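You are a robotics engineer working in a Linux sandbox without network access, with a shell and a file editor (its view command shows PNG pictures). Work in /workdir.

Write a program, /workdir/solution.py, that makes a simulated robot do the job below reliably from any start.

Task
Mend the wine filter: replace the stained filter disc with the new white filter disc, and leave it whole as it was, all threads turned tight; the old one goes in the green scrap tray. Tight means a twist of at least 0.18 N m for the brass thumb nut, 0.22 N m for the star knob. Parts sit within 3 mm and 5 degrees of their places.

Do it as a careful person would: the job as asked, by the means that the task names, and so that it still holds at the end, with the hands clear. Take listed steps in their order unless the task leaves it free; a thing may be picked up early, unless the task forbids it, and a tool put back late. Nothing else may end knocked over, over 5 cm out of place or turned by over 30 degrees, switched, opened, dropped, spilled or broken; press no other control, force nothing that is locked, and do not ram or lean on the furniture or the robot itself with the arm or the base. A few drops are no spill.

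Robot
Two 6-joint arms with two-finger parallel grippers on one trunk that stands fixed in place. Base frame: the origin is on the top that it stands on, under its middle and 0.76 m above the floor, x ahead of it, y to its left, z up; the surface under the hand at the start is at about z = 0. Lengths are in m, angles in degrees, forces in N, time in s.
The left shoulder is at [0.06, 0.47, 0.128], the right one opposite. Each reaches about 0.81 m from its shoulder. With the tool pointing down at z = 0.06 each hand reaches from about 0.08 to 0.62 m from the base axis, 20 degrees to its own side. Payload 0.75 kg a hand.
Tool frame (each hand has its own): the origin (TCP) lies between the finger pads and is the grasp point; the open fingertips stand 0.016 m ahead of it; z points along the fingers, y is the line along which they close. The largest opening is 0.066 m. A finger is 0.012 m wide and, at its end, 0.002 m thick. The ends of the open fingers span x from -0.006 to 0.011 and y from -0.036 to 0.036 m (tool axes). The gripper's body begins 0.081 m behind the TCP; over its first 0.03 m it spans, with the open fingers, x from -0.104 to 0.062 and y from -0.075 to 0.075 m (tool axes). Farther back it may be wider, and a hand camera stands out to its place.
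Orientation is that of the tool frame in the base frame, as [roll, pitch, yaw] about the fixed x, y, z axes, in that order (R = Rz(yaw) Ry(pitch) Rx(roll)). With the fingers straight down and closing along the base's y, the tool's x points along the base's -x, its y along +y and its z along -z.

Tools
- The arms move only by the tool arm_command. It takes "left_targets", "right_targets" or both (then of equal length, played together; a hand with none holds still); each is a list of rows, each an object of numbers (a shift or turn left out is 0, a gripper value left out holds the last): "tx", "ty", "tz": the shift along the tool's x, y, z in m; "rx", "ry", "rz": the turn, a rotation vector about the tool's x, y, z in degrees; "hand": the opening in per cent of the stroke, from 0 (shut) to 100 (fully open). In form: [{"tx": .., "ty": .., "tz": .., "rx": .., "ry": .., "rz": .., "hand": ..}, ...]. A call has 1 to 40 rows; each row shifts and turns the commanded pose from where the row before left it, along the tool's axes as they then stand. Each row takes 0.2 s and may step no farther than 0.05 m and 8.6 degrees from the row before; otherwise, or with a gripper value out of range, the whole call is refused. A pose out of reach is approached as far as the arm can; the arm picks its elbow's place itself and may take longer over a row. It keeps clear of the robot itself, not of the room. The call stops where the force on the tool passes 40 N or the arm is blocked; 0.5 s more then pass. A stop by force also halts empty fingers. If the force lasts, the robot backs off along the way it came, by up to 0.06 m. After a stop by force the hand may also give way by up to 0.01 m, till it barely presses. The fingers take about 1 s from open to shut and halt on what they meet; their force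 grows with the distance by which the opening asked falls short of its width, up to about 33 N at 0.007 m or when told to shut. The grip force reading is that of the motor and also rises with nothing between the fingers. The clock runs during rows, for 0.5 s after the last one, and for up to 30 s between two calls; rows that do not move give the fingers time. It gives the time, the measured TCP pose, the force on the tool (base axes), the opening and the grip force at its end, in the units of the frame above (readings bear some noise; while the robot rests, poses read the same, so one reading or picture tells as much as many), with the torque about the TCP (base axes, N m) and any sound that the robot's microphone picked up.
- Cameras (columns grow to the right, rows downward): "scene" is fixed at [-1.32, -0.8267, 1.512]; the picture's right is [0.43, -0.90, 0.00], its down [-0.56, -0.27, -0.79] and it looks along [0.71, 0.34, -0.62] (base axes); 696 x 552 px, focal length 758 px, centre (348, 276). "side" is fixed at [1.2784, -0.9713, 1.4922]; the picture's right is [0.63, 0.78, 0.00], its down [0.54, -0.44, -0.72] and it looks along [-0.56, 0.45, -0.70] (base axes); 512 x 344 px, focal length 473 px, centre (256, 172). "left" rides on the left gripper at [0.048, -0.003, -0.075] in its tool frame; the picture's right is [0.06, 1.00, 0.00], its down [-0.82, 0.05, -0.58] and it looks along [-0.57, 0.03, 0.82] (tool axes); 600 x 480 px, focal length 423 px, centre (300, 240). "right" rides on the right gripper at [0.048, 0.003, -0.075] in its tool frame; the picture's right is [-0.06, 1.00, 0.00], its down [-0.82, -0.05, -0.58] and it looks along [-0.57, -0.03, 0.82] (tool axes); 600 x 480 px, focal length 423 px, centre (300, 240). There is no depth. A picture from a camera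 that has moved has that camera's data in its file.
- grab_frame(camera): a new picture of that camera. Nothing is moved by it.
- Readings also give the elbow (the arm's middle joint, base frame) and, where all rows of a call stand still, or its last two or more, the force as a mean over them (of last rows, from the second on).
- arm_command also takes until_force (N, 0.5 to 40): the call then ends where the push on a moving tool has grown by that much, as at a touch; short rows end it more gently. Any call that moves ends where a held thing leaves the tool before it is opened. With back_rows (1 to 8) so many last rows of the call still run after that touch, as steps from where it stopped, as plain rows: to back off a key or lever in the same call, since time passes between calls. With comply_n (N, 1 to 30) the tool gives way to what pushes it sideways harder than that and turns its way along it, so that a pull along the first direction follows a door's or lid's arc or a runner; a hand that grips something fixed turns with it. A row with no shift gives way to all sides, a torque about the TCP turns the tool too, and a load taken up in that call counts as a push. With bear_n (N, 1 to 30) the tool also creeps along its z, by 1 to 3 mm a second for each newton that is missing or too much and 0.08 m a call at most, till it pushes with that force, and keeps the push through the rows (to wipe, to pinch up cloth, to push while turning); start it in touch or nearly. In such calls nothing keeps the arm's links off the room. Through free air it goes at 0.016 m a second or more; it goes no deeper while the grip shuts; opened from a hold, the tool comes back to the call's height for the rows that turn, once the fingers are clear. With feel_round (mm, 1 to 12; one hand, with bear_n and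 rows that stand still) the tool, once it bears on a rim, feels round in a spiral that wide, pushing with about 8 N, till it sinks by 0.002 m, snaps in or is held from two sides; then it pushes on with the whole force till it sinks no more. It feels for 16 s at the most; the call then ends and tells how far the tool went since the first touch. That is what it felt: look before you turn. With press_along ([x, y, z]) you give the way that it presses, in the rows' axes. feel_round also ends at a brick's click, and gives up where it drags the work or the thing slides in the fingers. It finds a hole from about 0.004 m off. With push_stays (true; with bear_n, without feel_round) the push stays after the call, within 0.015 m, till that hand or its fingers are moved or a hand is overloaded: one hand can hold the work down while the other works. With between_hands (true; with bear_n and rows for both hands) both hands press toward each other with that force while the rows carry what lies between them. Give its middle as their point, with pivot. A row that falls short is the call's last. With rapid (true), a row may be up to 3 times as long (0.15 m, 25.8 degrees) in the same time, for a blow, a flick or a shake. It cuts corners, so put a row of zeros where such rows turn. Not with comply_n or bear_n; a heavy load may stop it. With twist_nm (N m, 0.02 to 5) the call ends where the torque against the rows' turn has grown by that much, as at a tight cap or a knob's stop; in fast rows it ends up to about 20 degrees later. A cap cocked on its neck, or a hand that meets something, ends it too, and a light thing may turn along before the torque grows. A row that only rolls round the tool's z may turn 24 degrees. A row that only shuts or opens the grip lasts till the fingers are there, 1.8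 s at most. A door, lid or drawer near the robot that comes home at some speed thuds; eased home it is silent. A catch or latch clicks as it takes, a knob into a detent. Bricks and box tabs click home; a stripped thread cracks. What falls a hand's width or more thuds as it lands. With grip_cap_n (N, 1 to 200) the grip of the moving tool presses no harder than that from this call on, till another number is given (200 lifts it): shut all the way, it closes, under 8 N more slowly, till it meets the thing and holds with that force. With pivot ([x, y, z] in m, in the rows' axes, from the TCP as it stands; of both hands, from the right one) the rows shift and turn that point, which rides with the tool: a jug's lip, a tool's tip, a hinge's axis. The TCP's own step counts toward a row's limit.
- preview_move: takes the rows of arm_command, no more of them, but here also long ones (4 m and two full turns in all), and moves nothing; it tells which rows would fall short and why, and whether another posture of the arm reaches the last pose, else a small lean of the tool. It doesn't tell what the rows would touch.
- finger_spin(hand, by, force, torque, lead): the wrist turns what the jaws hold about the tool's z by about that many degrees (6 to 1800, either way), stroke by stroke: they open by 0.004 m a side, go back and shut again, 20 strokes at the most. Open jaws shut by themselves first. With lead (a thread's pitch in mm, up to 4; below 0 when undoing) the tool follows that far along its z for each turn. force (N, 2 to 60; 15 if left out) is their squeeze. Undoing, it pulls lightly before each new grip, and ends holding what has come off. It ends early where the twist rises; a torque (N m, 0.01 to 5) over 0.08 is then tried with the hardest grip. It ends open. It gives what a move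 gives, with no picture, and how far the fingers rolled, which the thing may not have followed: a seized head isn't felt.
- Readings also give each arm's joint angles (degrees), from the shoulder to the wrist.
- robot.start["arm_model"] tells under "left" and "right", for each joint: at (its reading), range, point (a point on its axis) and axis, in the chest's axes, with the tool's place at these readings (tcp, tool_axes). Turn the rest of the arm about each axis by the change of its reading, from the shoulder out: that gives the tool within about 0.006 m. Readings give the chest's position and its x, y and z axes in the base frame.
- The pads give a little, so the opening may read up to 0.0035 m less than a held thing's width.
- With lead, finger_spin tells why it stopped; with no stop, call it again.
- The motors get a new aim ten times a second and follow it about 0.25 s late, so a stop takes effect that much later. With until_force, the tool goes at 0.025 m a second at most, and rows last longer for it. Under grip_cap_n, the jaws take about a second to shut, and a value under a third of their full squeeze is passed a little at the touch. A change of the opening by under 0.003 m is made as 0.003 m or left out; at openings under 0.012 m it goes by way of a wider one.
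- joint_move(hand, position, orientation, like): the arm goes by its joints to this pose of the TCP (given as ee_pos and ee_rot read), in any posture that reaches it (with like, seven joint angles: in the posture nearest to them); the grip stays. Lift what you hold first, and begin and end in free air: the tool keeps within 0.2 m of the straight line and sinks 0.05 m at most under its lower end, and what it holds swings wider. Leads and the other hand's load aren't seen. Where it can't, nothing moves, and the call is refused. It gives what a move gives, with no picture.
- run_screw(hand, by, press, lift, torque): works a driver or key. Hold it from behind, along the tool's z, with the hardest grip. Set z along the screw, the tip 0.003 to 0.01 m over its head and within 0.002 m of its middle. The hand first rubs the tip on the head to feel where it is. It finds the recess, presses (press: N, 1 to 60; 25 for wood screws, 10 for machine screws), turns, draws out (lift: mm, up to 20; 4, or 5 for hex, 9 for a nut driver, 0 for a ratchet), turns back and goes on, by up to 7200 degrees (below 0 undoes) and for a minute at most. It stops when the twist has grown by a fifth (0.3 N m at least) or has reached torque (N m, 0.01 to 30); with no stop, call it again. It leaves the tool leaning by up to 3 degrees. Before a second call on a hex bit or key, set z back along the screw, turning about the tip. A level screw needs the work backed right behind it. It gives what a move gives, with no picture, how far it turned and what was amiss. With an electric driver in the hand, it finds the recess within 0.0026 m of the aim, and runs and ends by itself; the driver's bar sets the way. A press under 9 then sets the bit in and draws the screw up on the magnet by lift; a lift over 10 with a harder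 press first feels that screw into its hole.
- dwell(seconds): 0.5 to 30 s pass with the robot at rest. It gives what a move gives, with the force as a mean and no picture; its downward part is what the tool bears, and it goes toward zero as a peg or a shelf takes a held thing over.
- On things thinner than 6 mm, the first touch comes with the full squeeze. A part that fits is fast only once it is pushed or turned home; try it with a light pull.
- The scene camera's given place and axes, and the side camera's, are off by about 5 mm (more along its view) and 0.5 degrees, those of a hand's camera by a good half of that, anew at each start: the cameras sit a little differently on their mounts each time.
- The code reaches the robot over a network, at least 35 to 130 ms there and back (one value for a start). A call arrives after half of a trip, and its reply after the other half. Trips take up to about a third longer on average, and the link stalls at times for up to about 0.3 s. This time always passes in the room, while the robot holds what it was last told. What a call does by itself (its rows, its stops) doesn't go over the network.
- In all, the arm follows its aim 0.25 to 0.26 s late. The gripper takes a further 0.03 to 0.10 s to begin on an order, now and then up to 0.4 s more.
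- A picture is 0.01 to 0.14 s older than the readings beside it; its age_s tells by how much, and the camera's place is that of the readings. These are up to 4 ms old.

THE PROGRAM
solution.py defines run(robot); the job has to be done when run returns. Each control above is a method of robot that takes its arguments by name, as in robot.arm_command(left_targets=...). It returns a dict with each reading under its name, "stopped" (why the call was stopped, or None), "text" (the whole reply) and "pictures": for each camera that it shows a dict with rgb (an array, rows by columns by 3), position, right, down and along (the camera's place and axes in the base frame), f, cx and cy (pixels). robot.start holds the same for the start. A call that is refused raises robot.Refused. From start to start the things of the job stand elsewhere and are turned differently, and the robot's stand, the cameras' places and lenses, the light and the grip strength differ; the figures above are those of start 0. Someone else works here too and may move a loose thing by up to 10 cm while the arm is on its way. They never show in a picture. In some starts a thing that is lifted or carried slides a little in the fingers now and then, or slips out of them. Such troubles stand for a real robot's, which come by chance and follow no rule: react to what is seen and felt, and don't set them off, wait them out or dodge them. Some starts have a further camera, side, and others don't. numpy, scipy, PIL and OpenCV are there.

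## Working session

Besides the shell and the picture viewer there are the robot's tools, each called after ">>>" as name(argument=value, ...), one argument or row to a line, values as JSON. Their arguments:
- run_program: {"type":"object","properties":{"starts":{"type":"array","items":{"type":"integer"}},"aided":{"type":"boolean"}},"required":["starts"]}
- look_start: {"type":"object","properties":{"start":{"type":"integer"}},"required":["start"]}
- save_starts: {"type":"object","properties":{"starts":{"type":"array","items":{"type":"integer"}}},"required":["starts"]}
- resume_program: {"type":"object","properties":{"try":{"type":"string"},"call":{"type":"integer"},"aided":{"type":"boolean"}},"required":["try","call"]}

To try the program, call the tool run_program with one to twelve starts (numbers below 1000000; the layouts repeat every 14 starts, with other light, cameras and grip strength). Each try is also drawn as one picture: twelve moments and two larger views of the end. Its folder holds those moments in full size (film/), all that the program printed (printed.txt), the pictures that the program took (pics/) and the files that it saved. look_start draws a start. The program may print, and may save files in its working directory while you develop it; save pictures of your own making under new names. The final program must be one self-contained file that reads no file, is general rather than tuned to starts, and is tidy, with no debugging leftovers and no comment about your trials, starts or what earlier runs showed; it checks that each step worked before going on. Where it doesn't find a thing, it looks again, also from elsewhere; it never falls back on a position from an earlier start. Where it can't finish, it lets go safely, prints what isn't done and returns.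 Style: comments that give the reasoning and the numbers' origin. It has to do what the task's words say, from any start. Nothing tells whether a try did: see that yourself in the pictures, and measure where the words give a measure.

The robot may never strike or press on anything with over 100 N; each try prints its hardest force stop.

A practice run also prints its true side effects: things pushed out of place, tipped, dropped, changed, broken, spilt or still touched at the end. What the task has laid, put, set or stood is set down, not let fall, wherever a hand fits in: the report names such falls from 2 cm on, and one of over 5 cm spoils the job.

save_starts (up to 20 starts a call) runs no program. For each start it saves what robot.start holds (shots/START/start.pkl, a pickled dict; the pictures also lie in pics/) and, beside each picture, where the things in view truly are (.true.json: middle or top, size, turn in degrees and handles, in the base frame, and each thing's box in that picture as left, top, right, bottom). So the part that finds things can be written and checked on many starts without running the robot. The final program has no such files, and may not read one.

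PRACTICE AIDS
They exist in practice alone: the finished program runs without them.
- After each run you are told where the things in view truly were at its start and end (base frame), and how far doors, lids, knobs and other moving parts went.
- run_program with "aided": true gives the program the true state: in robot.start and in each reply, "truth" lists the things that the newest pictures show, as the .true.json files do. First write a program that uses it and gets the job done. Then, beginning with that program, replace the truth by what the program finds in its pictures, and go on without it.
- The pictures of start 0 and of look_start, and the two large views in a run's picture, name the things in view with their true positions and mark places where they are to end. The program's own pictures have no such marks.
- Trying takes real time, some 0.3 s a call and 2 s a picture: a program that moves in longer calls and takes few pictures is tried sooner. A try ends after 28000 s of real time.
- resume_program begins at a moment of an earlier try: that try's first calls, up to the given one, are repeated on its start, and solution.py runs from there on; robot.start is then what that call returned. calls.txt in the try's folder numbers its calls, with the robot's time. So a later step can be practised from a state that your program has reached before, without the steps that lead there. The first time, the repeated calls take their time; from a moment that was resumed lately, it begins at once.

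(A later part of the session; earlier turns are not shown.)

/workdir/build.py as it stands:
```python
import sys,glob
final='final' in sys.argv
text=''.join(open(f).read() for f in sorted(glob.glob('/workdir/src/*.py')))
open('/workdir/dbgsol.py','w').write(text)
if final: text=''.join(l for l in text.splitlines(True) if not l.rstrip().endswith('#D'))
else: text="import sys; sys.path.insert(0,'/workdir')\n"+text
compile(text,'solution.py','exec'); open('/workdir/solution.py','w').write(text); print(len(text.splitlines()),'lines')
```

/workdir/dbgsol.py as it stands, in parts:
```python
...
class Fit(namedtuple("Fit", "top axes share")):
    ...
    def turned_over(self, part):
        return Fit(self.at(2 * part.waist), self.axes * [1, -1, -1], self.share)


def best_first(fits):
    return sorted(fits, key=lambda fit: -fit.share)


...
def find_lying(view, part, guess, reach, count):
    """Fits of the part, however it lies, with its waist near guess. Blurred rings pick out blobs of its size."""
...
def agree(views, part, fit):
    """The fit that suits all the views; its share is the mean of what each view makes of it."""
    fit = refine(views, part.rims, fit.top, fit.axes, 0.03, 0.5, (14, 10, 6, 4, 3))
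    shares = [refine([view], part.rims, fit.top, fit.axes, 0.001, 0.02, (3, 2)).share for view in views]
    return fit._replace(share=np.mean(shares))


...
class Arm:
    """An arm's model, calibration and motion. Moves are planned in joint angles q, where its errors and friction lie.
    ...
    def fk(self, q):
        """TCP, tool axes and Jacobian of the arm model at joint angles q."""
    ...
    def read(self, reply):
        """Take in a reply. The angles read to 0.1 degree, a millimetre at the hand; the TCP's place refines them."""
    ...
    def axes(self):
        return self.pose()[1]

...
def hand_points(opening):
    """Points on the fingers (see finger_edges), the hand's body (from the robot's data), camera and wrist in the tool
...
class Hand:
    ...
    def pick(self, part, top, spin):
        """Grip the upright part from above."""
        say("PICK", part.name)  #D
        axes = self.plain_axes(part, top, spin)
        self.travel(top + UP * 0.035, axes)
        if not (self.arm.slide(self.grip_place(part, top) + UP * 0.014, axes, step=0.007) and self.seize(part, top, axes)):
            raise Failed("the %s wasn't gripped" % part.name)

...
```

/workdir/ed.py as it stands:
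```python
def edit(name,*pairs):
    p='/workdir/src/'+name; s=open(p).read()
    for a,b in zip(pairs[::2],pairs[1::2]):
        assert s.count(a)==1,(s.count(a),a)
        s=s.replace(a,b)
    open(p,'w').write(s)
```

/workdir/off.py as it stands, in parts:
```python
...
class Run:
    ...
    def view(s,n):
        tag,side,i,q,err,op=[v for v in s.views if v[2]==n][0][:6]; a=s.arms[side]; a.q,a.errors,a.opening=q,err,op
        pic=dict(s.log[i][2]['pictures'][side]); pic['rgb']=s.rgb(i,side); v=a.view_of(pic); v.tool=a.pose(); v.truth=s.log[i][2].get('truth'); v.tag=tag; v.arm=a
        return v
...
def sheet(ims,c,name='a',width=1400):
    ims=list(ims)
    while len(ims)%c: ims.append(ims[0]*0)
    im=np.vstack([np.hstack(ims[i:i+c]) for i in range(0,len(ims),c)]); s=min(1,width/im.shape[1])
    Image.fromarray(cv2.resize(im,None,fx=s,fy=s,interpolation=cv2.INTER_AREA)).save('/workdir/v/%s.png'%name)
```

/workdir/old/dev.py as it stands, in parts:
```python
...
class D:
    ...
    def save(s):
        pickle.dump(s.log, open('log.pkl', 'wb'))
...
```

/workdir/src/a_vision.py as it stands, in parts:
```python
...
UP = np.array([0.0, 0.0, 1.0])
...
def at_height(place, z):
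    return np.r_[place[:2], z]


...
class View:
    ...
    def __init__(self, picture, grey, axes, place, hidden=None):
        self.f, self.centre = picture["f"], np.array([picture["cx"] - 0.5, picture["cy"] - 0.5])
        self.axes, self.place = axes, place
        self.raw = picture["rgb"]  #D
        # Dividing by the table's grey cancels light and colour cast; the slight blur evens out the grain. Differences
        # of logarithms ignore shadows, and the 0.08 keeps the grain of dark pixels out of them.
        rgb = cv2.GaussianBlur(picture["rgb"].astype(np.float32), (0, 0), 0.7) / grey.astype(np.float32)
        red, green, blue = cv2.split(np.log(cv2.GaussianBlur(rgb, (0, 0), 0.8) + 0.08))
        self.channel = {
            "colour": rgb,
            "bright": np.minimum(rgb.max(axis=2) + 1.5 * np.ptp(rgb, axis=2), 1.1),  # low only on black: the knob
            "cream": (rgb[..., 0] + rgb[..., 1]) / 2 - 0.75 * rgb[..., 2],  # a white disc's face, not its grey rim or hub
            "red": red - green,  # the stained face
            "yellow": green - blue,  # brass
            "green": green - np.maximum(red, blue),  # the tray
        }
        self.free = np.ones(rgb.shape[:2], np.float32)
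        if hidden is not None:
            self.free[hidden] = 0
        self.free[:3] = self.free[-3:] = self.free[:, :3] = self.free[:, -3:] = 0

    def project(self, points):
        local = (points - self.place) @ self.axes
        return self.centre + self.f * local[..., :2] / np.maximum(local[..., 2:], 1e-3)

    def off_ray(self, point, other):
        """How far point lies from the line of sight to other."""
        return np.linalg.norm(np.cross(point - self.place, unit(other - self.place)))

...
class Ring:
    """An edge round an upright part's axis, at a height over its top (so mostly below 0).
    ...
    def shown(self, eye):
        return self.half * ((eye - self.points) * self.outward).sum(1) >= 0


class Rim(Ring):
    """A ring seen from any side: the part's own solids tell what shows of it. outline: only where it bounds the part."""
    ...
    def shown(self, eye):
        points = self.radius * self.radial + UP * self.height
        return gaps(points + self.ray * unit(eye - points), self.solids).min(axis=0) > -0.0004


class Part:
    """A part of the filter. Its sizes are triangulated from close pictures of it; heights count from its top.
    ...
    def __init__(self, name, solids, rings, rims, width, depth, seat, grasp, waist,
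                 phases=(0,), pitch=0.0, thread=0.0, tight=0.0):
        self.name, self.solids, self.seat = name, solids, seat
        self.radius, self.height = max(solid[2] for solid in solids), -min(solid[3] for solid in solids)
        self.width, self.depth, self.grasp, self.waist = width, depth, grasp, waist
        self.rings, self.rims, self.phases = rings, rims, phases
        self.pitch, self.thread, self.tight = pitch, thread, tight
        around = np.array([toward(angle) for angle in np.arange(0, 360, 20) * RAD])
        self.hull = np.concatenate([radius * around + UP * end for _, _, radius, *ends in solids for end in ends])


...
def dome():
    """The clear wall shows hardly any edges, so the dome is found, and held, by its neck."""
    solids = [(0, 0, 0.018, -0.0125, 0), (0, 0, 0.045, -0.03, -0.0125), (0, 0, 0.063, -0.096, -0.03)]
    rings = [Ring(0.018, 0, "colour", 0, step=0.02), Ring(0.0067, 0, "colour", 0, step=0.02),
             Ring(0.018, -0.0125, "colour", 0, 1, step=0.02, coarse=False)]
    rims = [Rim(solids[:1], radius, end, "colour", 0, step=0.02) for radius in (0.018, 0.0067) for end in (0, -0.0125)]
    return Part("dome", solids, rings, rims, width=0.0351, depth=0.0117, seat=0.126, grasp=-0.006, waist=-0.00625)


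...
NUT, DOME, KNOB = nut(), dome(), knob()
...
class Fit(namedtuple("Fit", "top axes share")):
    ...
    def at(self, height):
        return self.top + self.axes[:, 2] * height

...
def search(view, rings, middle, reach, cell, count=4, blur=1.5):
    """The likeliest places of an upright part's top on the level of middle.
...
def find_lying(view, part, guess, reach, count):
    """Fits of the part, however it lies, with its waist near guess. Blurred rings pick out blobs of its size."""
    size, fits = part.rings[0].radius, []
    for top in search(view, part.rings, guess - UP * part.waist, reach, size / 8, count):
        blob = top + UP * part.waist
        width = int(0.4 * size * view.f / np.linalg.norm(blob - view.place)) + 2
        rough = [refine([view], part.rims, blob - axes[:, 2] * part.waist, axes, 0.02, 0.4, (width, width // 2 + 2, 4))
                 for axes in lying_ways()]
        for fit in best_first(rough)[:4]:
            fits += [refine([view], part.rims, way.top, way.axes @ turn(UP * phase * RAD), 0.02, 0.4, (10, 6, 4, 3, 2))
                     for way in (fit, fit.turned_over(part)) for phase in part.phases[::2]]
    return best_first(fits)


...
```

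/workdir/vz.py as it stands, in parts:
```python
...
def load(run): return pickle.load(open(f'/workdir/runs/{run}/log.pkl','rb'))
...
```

```bash
cd /workdir
cat off.py | head -40; python3 - <<'E'
import pickle,glob,re,numpy as np
from dbgsol import *
seen=0
for s in (42,43,50,53):
    log=pickle.load(open('runs/042_start%d/log.pkl'%s,'rb'))
    class R: start=log[0][2]
    a=Arm(R,'left'); out=[]
    for n,(name,kw,r) in enumerate(log):
        if 'would meet' in r.get('text',''):
            a.read(r); tcp,ax,_=a.fk(a.q); pts=tcp+hand_points(.066)[0]@ax.T; d=np.hypot(pts[:,0],pts[:,1]); k=d.argmin()
            out.append('%d tcp%s d%.0f pt%s'%(n,(tcp*1000).round().astype(int).tolist(),d[k]*1e3,(hand_points(.066)[0][k]*1000).round().astype(int).tolist()))
            if not seen: print([l for l in r['text'].split('\n') if 'meet' in l]); seen=1
    print(s,*out[:14:2],sep='\n  ')
E
```

```text
import glob,pickle,sys
from dbgsol import *
import hook
from PIL import Image
class Run:
    def __init__(s,run,start=None):
        s.dir=d=sorted(glob.glob('/workdir/runs/%03d_start%s'%(run,'*' if start is None else start)))[0]
        s.log,s.views=pickle.load(open(d+'/log.pkl','rb')),pickle.load(open(d+'/views.pkl','rb'))
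        class R: start=s.log[0][2]
        s.arms={k:Arm(R,k) for k in ('left','right')}
    def rgb(s,n,side):
        files=sorted(glob.glob(s.dir+'/pics/*.png'),key=lambda f:int(f.split('/')[-1].split('_')[0])); grabs=[i for i,l in enumerate(s.log) if l[0]=='grab_frame']
        import json; want=s.log[n][2]['pictures'][side]; f=[f for f in files if side in f and (lambda j:np.allclose(j['position'],want['position'],atol=1e-4) and np.allclose(j['right'],want['right'],atol=1e-4) and j.get('age_s')==want.get('age_s'))(json.load(open(f[:-3]+'json')))][0]
        return np.array(Image.open(f).convert('RGB'))
    def view(s,n):
        tag,side,i,q,err,op=[v for v in s.views if v[2]==n][0][:6]; a=s.arms[side]; a.q,a.errors,a.opening=q,err,op
        pic=dict(s.log[i][2]['pictures'][side]); pic['rgb']=s.rgb(i,side); v=a.view_of(pic); v.tool=a.pose(); v.truth=s.log[i][2].get('truth'); v.tag=tag; v.arm=a
        return v
def crop(v,c,half=110,scale=3,rings=(),axes=np.eye(3),gain=1.0,img=None):
    u=np.round(v.project(np.array(c))).astype(int); M=np.float32([[scale,0,-(u[0]-half)*scale],[0,scale,-(u[1]-half)*scale]])
    im=cv2.warpAffine(np.clip((v.raw if img is None else img)*float(gain),0,255).astype(np.uint8),M,(2*half*scale,)*2,flags=cv2.INTER_CUBIC)
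    for r in rings:
        P=c+r.points@axes.T
        if r.half: P=P[r.half*((v.place-P)*(r.outward@axes.T)).sum(1)>0]
        for p in v.project(P): cv2.circle(im,tuple(np.round((p-u+half)*scale).astype(int)),1,(255,0,0) if r.coarse else (0,255,0),-1)
    return im
def sheet(ims,c,name='a',width=1400):
    ims=list(ims)
    while len(ims)%c: ims.append(ims[0]*0)
    im=np.vstack([np.hstack(ims[i:i+c]) for i in range(0,len(ims),c)]); s=min(1,width/im.shape[1])
    Image.fromarray(cv2.resize(im,None,fx=s,fy=s,interpolation=cv2.INTER_AREA)).save('/workdir/v/%s.png'%name)
["left hand out of reach, approached as far as the arm can: row 2 (row 2: the arm would meet the robot's body; short by 0.001 m and 14.0 degrees)"]
42
  209 tcp[-168, 44, 243] d62 pt[-104, -25, -140]
  212 tcp[-129, 60, 237] d34 pt[-104, 0, -140]
  215 tcp[-111, 60, 238] d14 pt[-104, 25, -140]
  221 tcp[-87, 65, 243] d6 pt[-104, 25, -81]
  224 tcp[-44, 55, 247] d10 pt[-57, 25, -81]
  227 tcp[-43, 55, 247] d10 pt[-57, 25, -81]
  238 tcp[-105, 124, 199] d54 pt[-104, 25, -140]
43
  228 tcp[26, -41, 212] d8 pt[38, -25, -81]
  230 tcp[26, -40, 213] d8 pt[38, -25, -81]
  233 tcp[26, -40, 214] d8 pt[38, -25, -81]
  237 tcp[26, -40, 214] d8 pt[38, -25, -81]
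50
  241 tcp[-152, 93, 200] d78 pt[-104, 0, -81]
  246 tcp[-165, 7, 212] d66 pt[-104, -25, -81]
  248 tcp[-157, 10, 219] d58 pt[-104, -25, -81]
  251 tcp[-156, 11, 219] d55 pt[-104, -25, -81]
  254 tcp[-156, 11, 219] d55 pt[-104, -25, -81]
  259 tcp[-154, 19, 231] d54 pt[-104, -25, -81]
  262 tcp[-153, 19, 231] d51 pt[-104, -25, -81]
53
  828 tcp[-42, 87, 253] d31 pt[-33, -75, -81]
  833 tcp[-64, 69, 256] d21 pt[-9, -75, -81]
  836 tcp[-65, 68, 256] d21 pt[-9, -75, -81]
  840 tcp[-65, 68, 256] d21 pt[-9, -75, -81]
```

```bash
cd /workdir && cat pv.py; for s in 42 48 50 53; do echo "== $s"; grep -E "SEEK|candidate|inspect" runs/042_start$s/dbg.txt | tail -n 22 | sed -E 's/ +/ /g' | cut -c1-70 | tr '\n' '|' | cut -c1-900; echo; done
```

```text
# pv.py COLS RUN:START:n1,n2,tagpart ...   -> v/a.png
from off import *
ims=[]
for a in sys.argv[2:]:
    run,start,keys=a.split(':'); R=Run(int(run),start or None)
    for v in R.views:
        if any((k==str(v[2]) if k.isdigit() else k in v[0]) for k in keys.split(',')):
            im=R.rgb(v[2],v[1]).copy(); cv2.putText(im,'%s %s %d'%(start,v[0],v[2]),(5,25),0,0.8,(255,0,0),2); ims.append(im)
sheet(ims,int(sys.argv[1]))
== 42
314 457 candidate [90.4 79.8 79.1] 92 0.76|323 471 inspect dome []|329 485 candidate [552.9 -63.6 29.3] 127 0.82|337 499 inspect dome []|337 499 candidate [ 505.7 -214.8 90.6] 53 0.80|346 513 inspect dome []|352 523 candidate [566.4 372.2 140.2] 38 0.94|360 537 inspect dome []|360 537 candidate [542.4 352.5 159.8] 37 0.86|369 552 inspect dome []|373 559 candidate [601.8 442.1 27.1] 124 0.88|381 575 inspect dome []|381 575 candidate [501.7 345.1 170.7] 58 0.83|390 591 inspect dome []|394 598 candidate [548.7 408.6 49.3] 122 0.78|402 613 inspect dome []|402 613 candidate [474.4 489.7 59.8] 107 0.70|411 629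 inspect dome []|415 637 candidate [600.9 351.7 57.2] 118 0.83|423 652 inspect dome []|423 652 candidate [750.4 492.5 35.8] 131 0.82|432 666 inspect dome [([754.3, 503.0, 73.3], 132, 0.68)]|

== 48
955 1282 candidate [140.5 -43.6 97.3] 42 0.83|964 1296 inspect dome []|967 1302 candidate [150.4 -98.8 65.7] 121 1.00|976 1320 inspect dome []|976 1320 candidate [ 201.4 -140.1 78.3] 169 0.70|985 1334 inspect dome []|989 1343 candidate [419.4 183.1 138.8] 45 0.77|997 1356 inspect dome []|997 1356 candidate [457.3 107.4 78.1] 139 0.73|1006 1369 inspect dome []|1010 1376 candidate [467.1 100. 64.4] 91 0.83|1018 1390 inspect dome []|1018 1390 candidate [ 356.4 -171.2 95.1] 97 0.70|1027 1404 inspect dome []|1031 1412 candidate [185.7 -29.3 30.4] 134 0.76|1039 1426 inspect dome []|1039 1426 candidate [127.9 292.3 126.5] 103 0.68|1047 1444 inspect dome []|1051 1452 candidate [473.2 115.6 115.3] 58 0.77|1059 1466 inspect dome []|1059 1466 candidate [440.6 141.6 93.9] 134 0.77|1068 1479 inspect dome [([508.2, 106.7, 64.9], 90, 0.76), ([425.7, 93.|

== 50
186 256 SEEK dome|188 257 candidate [106.9 56.3 89.5] 49 0.78|196 269 inspect dome []|196 269 candidate [-0.3 67. 95.6] 132 0.76|204 283 inspect dome []|207 287 candidate [158.2 94.2 100.7] 116 0.76|216 301 inspect dome []|216 301 candidate [-11.5 57.7 59.8] 108 0.62|224 314 inspect dome []|227 321 candidate [ 6.3 246.4 151.5] 47 0.87|236 343 inspect dome []|236 343 candidate [-47.4 -8.6 20.6] 133 0.78|245 355 inspect dome []|249 359 candidate [ 62.6 70.5 130.5] 43 0.86|257 368 SEEK dome|260 370 candidate [150.2 103.5 124.2] 28 0.90|268 379 SEEK dome|271 381 candidate [158.2 103.1 120.1] 29 0.86|279 390 SEEK dome|282 391 candidate [153.5 104.1 122.8] 29 0.82|290 400 SEEK dome|293 402 candidate [114.3 89.5 97.4] 137 0.73|

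== 53
184 260 SEEK star knob|186 262 candidate [515.3 225.5 11.6] 32 0.98|194 276 inspect star knob [([510.4, 227.8, 13.8], 1, 0.77), ([510.4, 2|378 521 SEEK thumb nut|381 526 candidate [336.8 139.3 11.6] 6 0.90|389 539 inspect thumb nut [([334.2, 143.6, 21.0], 180, 0.84), ([334.2,|472 648 SEEK stained disc|474 650 candidate [ 306.9 -227.7 4.5] 0 0.98|482 663 inspect stained disc [([304.6, -230.0, 16.3], 1, 0.99), ([304.|544 740 SEEK new disc|546 742 candidate [255.5 121.1 24.4] 6 0.96|554 757 inspect new disc [([256.0, 121.8, 29.5], 6, 0.99), ([256.0, 12|805 1101 SEEK dome|807 1103 candidate [ 212.3 -182.6 104.1] 141 0.92|815 1117 inspect dome []|815 1117 candidate [51.3 85.7 15.3] 162 0.78|824 1134 inspect dome []|826 1138 candidate [-43.9 22.7 120. ] 35 0.72|835 1150 inspect dome [([2.6, -6.3, 60.9], 106, 0.67), ([2.6, -5.9, 61|840 1156 SEEK dome|844 1164 candidate [49.9 80.7 9.7] 154 0.84|
```

```bash
cd /workdir && grep -h "dome (" runs/042_start{42,48,50,53}/dbg.txt | sed -E 's/^([0-9]+) .*(dome \([^;]*).*/\1 \2/' | tr '\n' '|'; echo; python3 pv.py 3 42:48:1010,1064,1068 42:50:188,196,216 42:53:807,824,852; grep -E "^(17[0-9]|18[0-9]|19[0-9]) .*#" runs/042_start42/dbg.txt | cut -c1-30 | tr '\n' '|'
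```

```text
7 dome (145, 43, 78) t0 y-90.0|73 dome (143, 45, 78) t0 y-92.0|131 dome (143, 46, 78) t0 y-92.0|179 dome (142, 44, 78) t0 y-95.0|7 dome (145, 43, 78) t0 y-90.0|169 dome (156, 48, 97) t21 y-89.0|230 dome (331, 80, 85) t1 y-78.0|243 dome (329, 76, 48) t0 y-77.0|907 dome (513, 109, 63) t90 y-80.0|8 dome (245, -7, 78) t0 y-90.0|58 dome (246, -6, 78) t0 y-89.0|188 dome (67, 61, 63) t89 y-33.0|190 dome (68, 60, 63) t89 y-34.0|199 dome (68, 60, 63) t89 y-35.0|204 dome (69, 60, 63) t89 y-37.0|9 dome (245, -7, 78) t0 y-90.0|247 dome (91, 176, 90) t0 y-105.0|258 dome (93, 175, 48) t0 y-104.0|807 dome (51, 99, 51) t162 y-1.0|809 dome (51, 99, 51) t162 y0.0|
179 248 # look_at  dome (142, |182 254 # look_at  |185 259 # look_at  |188 265 # look_at  |191 270 # look_at  |194 273 # look_at  |197 278 # look_at  |199 281 # look_at  |
```

View /workdir/v/a.png

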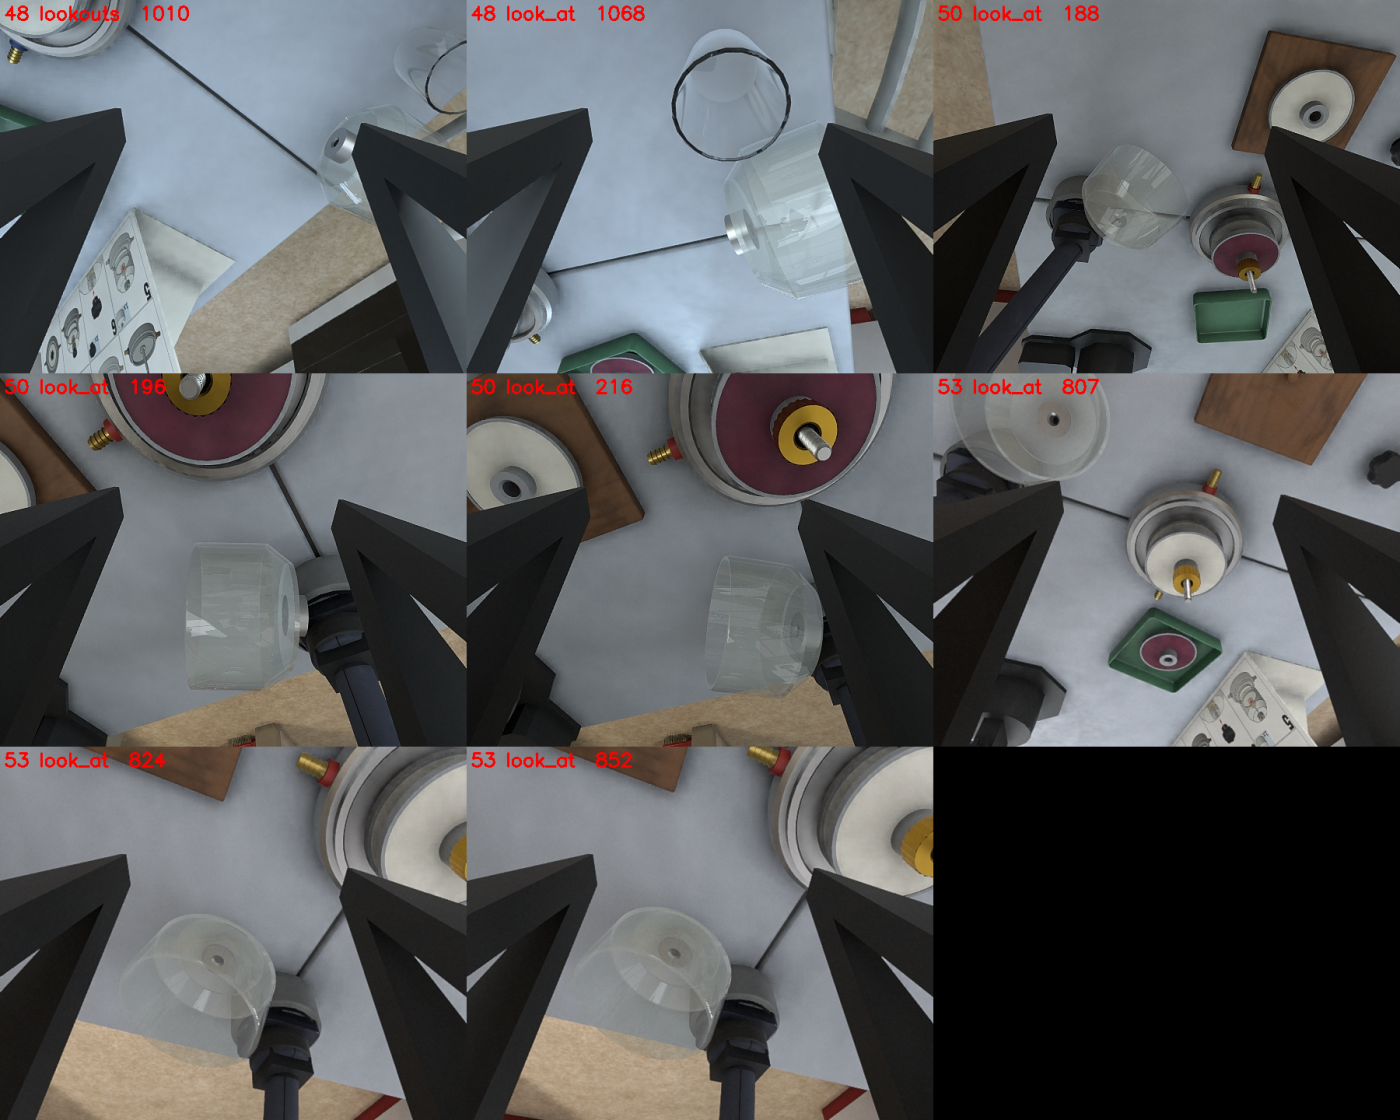

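```bash
cd /workdir && cat > t_tint.py <<'E'
from off import *
ims=[]
for s,ns in ((48,(1010,907,1068)),(50,(188,196)),(53,(807,824)),(42,(179,182)),(43,(193,)),(49,(218,)),(46,(185,))):
    R=Run(42,s); have=[v[2] for v in R.views]
    for n in ns:
        n=min(have,key=lambda h:abs(h-n)); v=R.view(n)
        rgb=cv2.GaussianBlur(v.channel['colour'],(0,0),1.5); L=np.log(rgb+.08)
        y=L[...,1]-L[...,2]; g=L[...,1]-L[...,0]
        im=np.dstack([np.clip(128+y*1200,0,255),np.clip(128+g*2000,0,255),np.clip(128+L[...,1]*200,0,255)*0+128]).astype(np.uint8)
        im[v.free==0]=0
        cv2.putText(im,'%d %d'%(s,n),(5,25),0,0.8,(255,255,255),2); ims.append(im)
sheet(ims,4)
E
python3 t_tint.py
```

```text
(no output)
```

View /workdir/v/a.png

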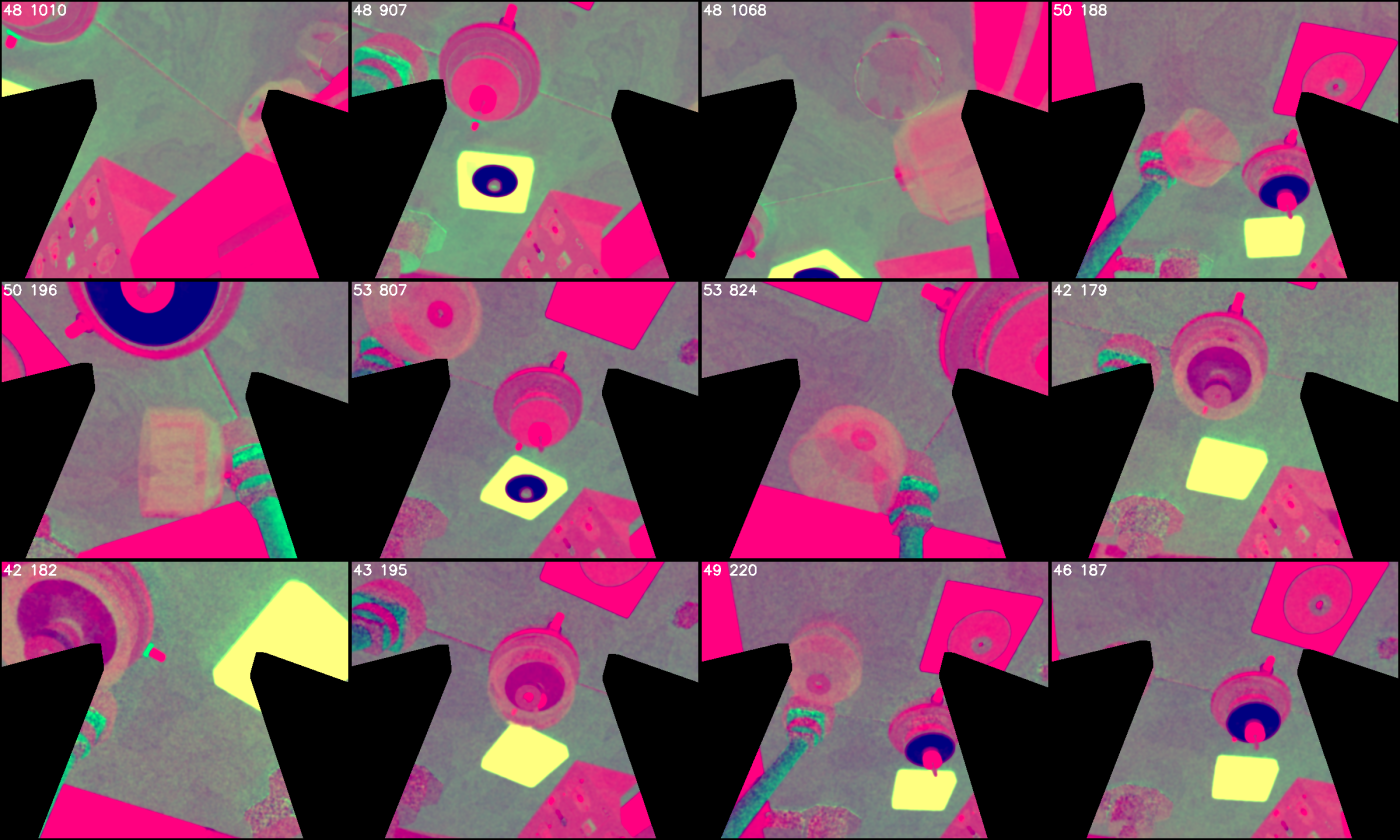

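```bash
cd /workdir && python3 - <<'E'
import json,cv2,numpy as np
from PIL import Image
ims=[]
for f in ('start0/pics/000_scene','start0/pics/000_side'):
    j=json.load(open(f+'.json')); im=np.array(Image.open('shots/0/pics/'+f.split('/')[-1]+'.png').convert('RGB'))
    import pickle; p=pickle.load(open('shots/0/start.pkl','rb'))['pictures'][f.split('_')[-1]]
    A=np.array([p['right'],p['down'],p['along']]).T
    def pr(x): l=(np.array(x)-p['position'])@A; return np.array([p['cx'],p['cy']])+p['f']*l[:2]/l[2]
    c=pr([-0.05,0,0.3]); h=150 if 'scene' in f else 105; s=600/(2*h)
    im=cv2.warpAffine(im,np.float32([[s,0,-(c[0]-h)*s],[0,s,-(c[1]-h)*s]]),(600,600),flags=cv2.INTER_CUBIC)
    for z in np.arange(0,1.01,0.1):
        for x,col in((0,(255,0,0)),(-0.1,(0,255,0)),(-0.2,(0,128,255))):
            cv2.circle(im,tuple(((pr([x,0,z])-c+h)*s).astype(int)),3,col,-1)
    ims.append(im)
Image.fromarray(np.hstack(ims)).save('v/a.png')
E
```

```text
(no output)
```

View /workdir/v/a.png

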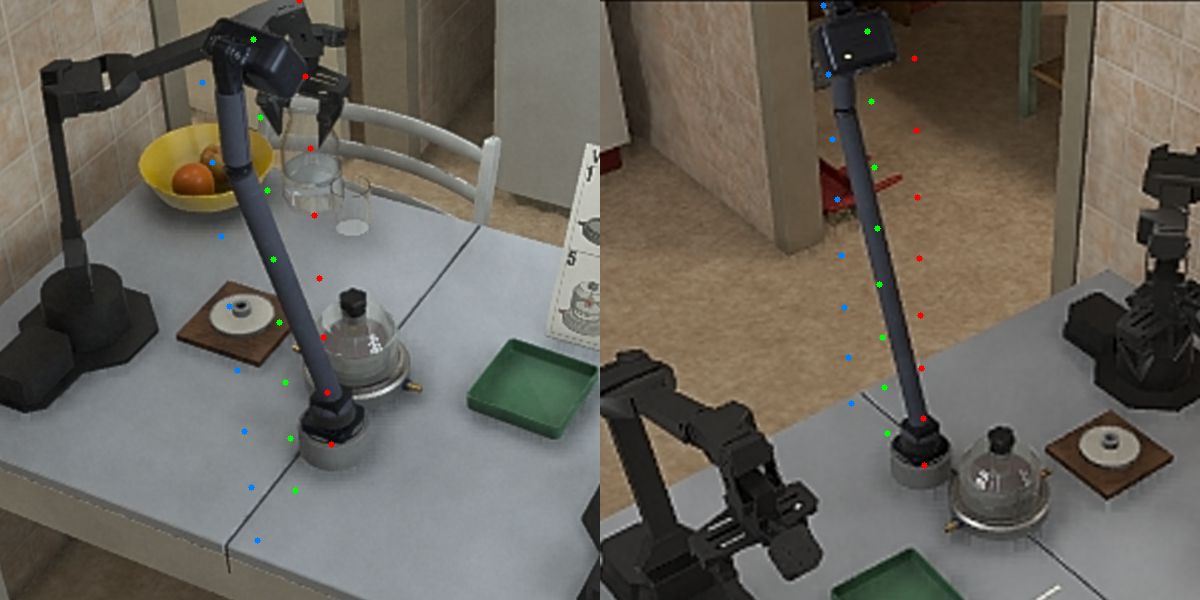

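```bash
cd /workdir
cp -r src old/src_042; python3 - <<'EOF'
from ed import edit
edit('a_vision.py','''        self.free = np.ones(rgb.shape[:2], np.float32)
''','''        # The dome's wall makes the table some 7 % more yellow. Neutral greys do too, but they also look redder.
        yellow, red = (cv2.GaussianBlur(self.channel[name], (0, 0), 1.5) for name in ("yellow", "red"))
        self.channel["tinted"] = ((abs(yellow - 0.075) < 0.045) & (abs(red) < 0.028)).astype(np.float32)
        self.free = np.ones(rgb.shape[:2], np.float32)
''',
'''phases=(0,), pitch=0.0, thread=0.0, tight=0.0):''','''blob=None, phases=(0,), pitch=0.0, thread=0.0, tight=0.0):''',
'''        self.rings, self.rims, self.phases = rings, rims, phases''','''        self.rings, self.rims, self.blob, self.phases = rings, rims, blob or rings, phases''',
'''    """The clear wall shows hardly any edges, so the dome is found, and held, by its neck."""''',
'''    """Held, and placed exactly, by its steel neck; the faint tint of its clear wall tells how it lies."""''',
'''    rims = [Rim(solids[:1], radius, end, "colour", 0, step=0.02) for radius in (0.018, 0.0067) for end in (0, -0.0125)]
    return Part("dome", solids, rings, rims, width=0.0351, depth=0.0117, seat=0.126, grasp=-0.006, waist=-0.00625)''',
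'''    rims = [Rim(solids, radius, height, "yellow", -1, step=0.012, outline=True)
            for radius, height in ((0.045, -0.0125), (0.063, -0.03), (0.063, -0.096))]
    rims += [Rim(solids[:1], radius, end, "colour", 0, step=0.02, coarse=False) for radius in (0.018, 0.0067) for end in (0, -0.0125)]
    return Part("dome", solids, rings, rims, width=0.0351, depth=0.0117, seat=0.126, grasp=-0.006, waist=-0.054,
                blob=[Ring(0.064, -0.054, "tinted", -1, step=0.2)])''',
'''    size, fits = part.rings[0].radius, []
    for top in search(view, part.rings, guess''','''    size, fits = part.blob[0].radius, []
    for top in search(view, part.blob, guess''')
EOF
python3 build.py; cat > t_dome.py <<'E'
from off import *
import re,time
def cases():
    for run,starts in ((42,(42,43,45,46,47,48,49,50,53)),(32,(3,)),(33,(3,))):
        for s in starts:
            R=Run(run,s); txt=open(R.dir+'/dbg.txt').read()
            have={v[2]:v for v in R.views}
            truth=None; T={}
            for n in sorted(have):
                t=[t for t in R.log[n][2].get('truth') or [] if t['name']=='filter dome']
                if t: T[n]=t[0]
            yield R,s,txt,have,T
def draw(v,fit,part=DOME,half=130):
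    u=np.round(v.project(fit.at(part.waist))).astype(int); sc=1.35; M=np.float32([[sc,0,-(u[0]-half)*sc],[0,sc,-(u[1]-half)*sc]])
    im=cv2.warpAffine(v.raw,M,(350,350),flags=cv2.INTER_CUBIC)
    for r in part.rims:
        P=fit.top+r.points[r.shown((v.place-fit.top)@fit.axes)]@fit.axes.T
        for p in v.project(P): cv2.circle(im,tuple(np.round((p-u+half)*sc).astype(int)),1,(255,0,0),-1)
    return im
if __name__=='__main__':
    # blob search in the wide views
    for R,s,txt,have,T in cases():
        seeks=[int(m) for m in re.findall(r'^(\d+) \d+ SEEK dome',txt,re.M)]
        for k in seeks[:2]:
            wide=[n for n in have if k<n<k+60 and n in T and R.log[n][2]['left_ee_pos'][2]>.29][:3]
            for n in wide:
                v=R.view(n); c=np.array(T[n]['centre']); mid=at_height(v.tool[0]-v.tool[1][:,0]*.12,.06)
                got=search(v,DOME.blob,mid-UP*DOME.waist,.25,.008,4)
                print(s,n,'t',T[n]['tilt'],c,'px',v.project(c).round(),[round(v.off_ray(c,g+UP*DOME.waist)*1e3) for g in got])
E
python3 t_dome.py
```

```text
1485 linesTraceback (most recent call last):
  File "/workdir/t_dome.py", line 25, in <module>
    wide=[n for n in have if k<n<k+60 and n in T and R.log[n][2]['left_ee_pos'][2]>.29][:3]
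                                                     ~~~~~~~~~~~^^^^^^^^^^^^^^^
KeyError: 'left_ee_pos'
```

```bash
cd /workdir && sed -i "s/R.log\[n\]\[2\]\['left_ee_pos'\]\[2\]>.29/R.arms['left'].fk(have[n][3])[0][2]>.29/" t_dome.py && python3 t_dome.py | tr -s ' '
```

```text
42 179 t 0 [0.142 0.044 0.078] px [293. 172.] [176, 11, 62, 105]
42 199 t 0 [0.142 0.044 0.078] px [301. 174.] [65, 3]
42 242 t 0 [0.142 0.044 0.078] px [298. 187.] [60, 4]
42 264 t 0 [0.142 0.044 0.078] px [300. 247.] [46, 28, 99, 163]
43 195 t 19 [0.233 0.005 0.096] px [306. 213.] [37, 76]
43 214 t 19 [0.233 0.005 0.096] px [335. 179.] [18, 71, 75, 72]
43 240 t 19 [0.233 0.005 0.096] px [421. 116.] [1, 80]
43 240 t 19 [0.233 0.005 0.096] px [421. 116.] [1, 80]
43 261 t 19 [0.233 0.005 0.096] px [369. 296.] [36]
43 282 t 19 [0.233 0.005 0.096] px [468. 342.] [18, 87, 229]
45 203 t 0 [0.135 0.117 0.048] px [303. 164.] [8]
45 751 t 0 [0.1 0.126 0.048] px [295. 201.] [10]
46 187 t 0 [-0.111 0.335 0.048] px [ -78. -398.] [384]
46 206 t 0 [-0.111 0.335 0.048] px [ -6. 269.] [353, 477, 503]
46 228 t 0 [-0.111 0.335 0.048] px [ -49. -317.] [372, 380, 355]
46 849 t 0 [0.086 0.256 0.048] px [301. 60.] [14, 198]
47 841 t 0 [0.092 0.174 0.048] px [270. 127.] [2, 159]
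48 169 t 21 [0.156 0.048 0.097] px [211. 161.] [168, 26, 21, 109]
48 188 t 21 [0.156 0.048 0.097] px [262. 248.] [56, 41]
48 201 t 21 [0.156 0.048 0.097] px [316. 251.] [27, 57]
48 907 t 90 [0.513 0.109 0.063] px [637. 224.] [373, 289]
48 926 t 90 [0.513 0.109 0.063] px [ 570. -488.] [314, 361]
48 947 t 90 [0.513 0.109 0.063] px [680. 254.] [372, 274]
49 220 t 0 [0.027 0.13 0.048] px [215. 183.] [15]
49 240 t 0 [0.027 0.13 0.048] px [233. 88.] [4]
50 188 t 89 [0.067 0.061 0.063] px [254. 254.] [8, 142]
50 207 t 89 [0.069 0.06 0.063] px [153. 146.] [9]
50 227 t 89 [0.069 0.06 0.063] px [401. 220.] [10, 161, 90]
53 807 t 162 [0.051 0.099 0.051] px [144. 52.] [22, 203, 78]
53 826 t 162 [0.051 0.099 0.051] px [186. 246.] [45, 12]
53 844 t 162 [0.051 0.099 0.051] px [216. 157.] [14]
53 844 t 162 [0.051 0.099 0.051] px [216. 157.] [14]
```

```bash
cd /workdir && cat > t_dome2.py <<'E'
from t_dome import *
rng=np.random.default_rng(0); ims=[]
for R,s,txt,have,T in cases():
    done=0
    for k in [int(m) for m in re.findall(r'^(\d+) \d+ +inspect dome',txt,re.M)]:
        ns=[n for n in sorted(have) if n<=k][-3:]
        if not all(n in T for n in ns): continue
        views=[R.view(n) for n in ns]; c=np.array(T[ns[-1]]['centre'])
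        if max(np.abs(v.project(c)-[300,240]).max() for v in views)>170 or done>=2: continue
        done+=1; t0=time.time(); point=c+rng.normal(0,.012,3); part=DOME
        fits=[agree(views,part,fit) for view in views for fit in find_lying(view,part,point,0.045,2)[:3]]
        fits+=[agree(views,part,fit.turned_over(part)) for fit in best_first(fits)[:2]]
        fits=best_first(fits)
        print(s,k,'t',T[ns[-1]]['tilt'],'%.0fs'%(time.time()-t0),[(round(np.linalg.norm(f.at(-.048)-c)*1e3),round(f.tilt/RAD),round(float(f.share),2)) for f in fits[:5]])
        if fits: ims.append(draw(views[0],fits[0]))
sheet(ims[:20],5,width=1400)
E
python3 t_dome2.py
```

```text
42 240 t 0 2s [(20, 61, 0.26), (87, 58, 0.23), (37, 9, 0.22), (17, 128, 0.22), (28, 177, 0.19)]
42 251 t 0 2s [(33, 61, 0.22), (28, 46, 0.2), (27, 35, 0.19), (34, 18, 0.18), (36, 56, 0.17)]
43 223 t 19 2s [(67, 91, 0.3), (32, 114, 0.25), (20, 60, 0.25), (87, 137, 0.24), (47, 66, 0.23)]
43 269 t 19 2s [(40, 105, 0.21), (36, 111, 0.19), (38, 67, 0.17), (48, 112, 0.16), (41, 76, 0.16)]
45 211 t 0 1s [(7, 1, 0.6), (48, 30, 0.18), (33, 84, 0.18), (47, 82, 0.18), (47, 82, 0.17)]
45 769 t 0 1s [(58, 8, 0.19), (46, 101, 0.19), (65, 20, 0.18), (64, 20, 0.17), (65, 19, 0.16)]
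46 248 t 0 2s [(30, 82, 0.23), (20, 11, 0.23), (7, 23, 0.22), (7, 27, 0.22), (31, 171, 0.22)]
46 865 t 0 1s [(5, 0, 0.61), (7, 7, 0.32), (30, 179, 0.22), (30, 179, 0.22), (26, 119, 0.19)]
47 849 t 0 1s [(29, 177, 0.2), (10, 11, 0.2), (29, 176, 0.2), (4, 12, 0.18), (51, 20, 0.18)]
48 209 t 21 2s [(28, 43, 0.29), (36, 96, 0.23), (53, 36, 0.21), (28, 65, 0.2), (32, 68, 0.18)]
48 997 t 90 1s [(6, 80, 0.28), (17, 108, 0.21), (53, 82, 0.19), (40, 142, 0.19), (27, 63, 0.19)]
49 249 t 0 2s [(5, 1, 0.6), (7, 6, 0.27), (32, 179, 0.25), (53, 20, 0.19), (62, 18, 0.18)]
50 196 t 89 2s [(6, 88, 0.39), (6, 88, 0.39), (7, 88, 0.39), (6, 89, 0.39), (23, 100, 0.25)]
50 204 t 89 2s [(8, 89, 0.39), (8, 89, 0.39), (18, 49, 0.26), (20, 91, 0.26), (8, 15, 0.24)]
53 824 t 162 2s [(4, 161, 0.56), (4, 161, 0.56), (4, 161, 0.56), (4, 161, 0.55), (31, 18, 0.3)]
53 835 t 162 2s [(2, 163, 0.71), (2, 163, 0.69), (2, 163, 0.69), (2, 163, 0.69), (2, 163, 0.69)]
```

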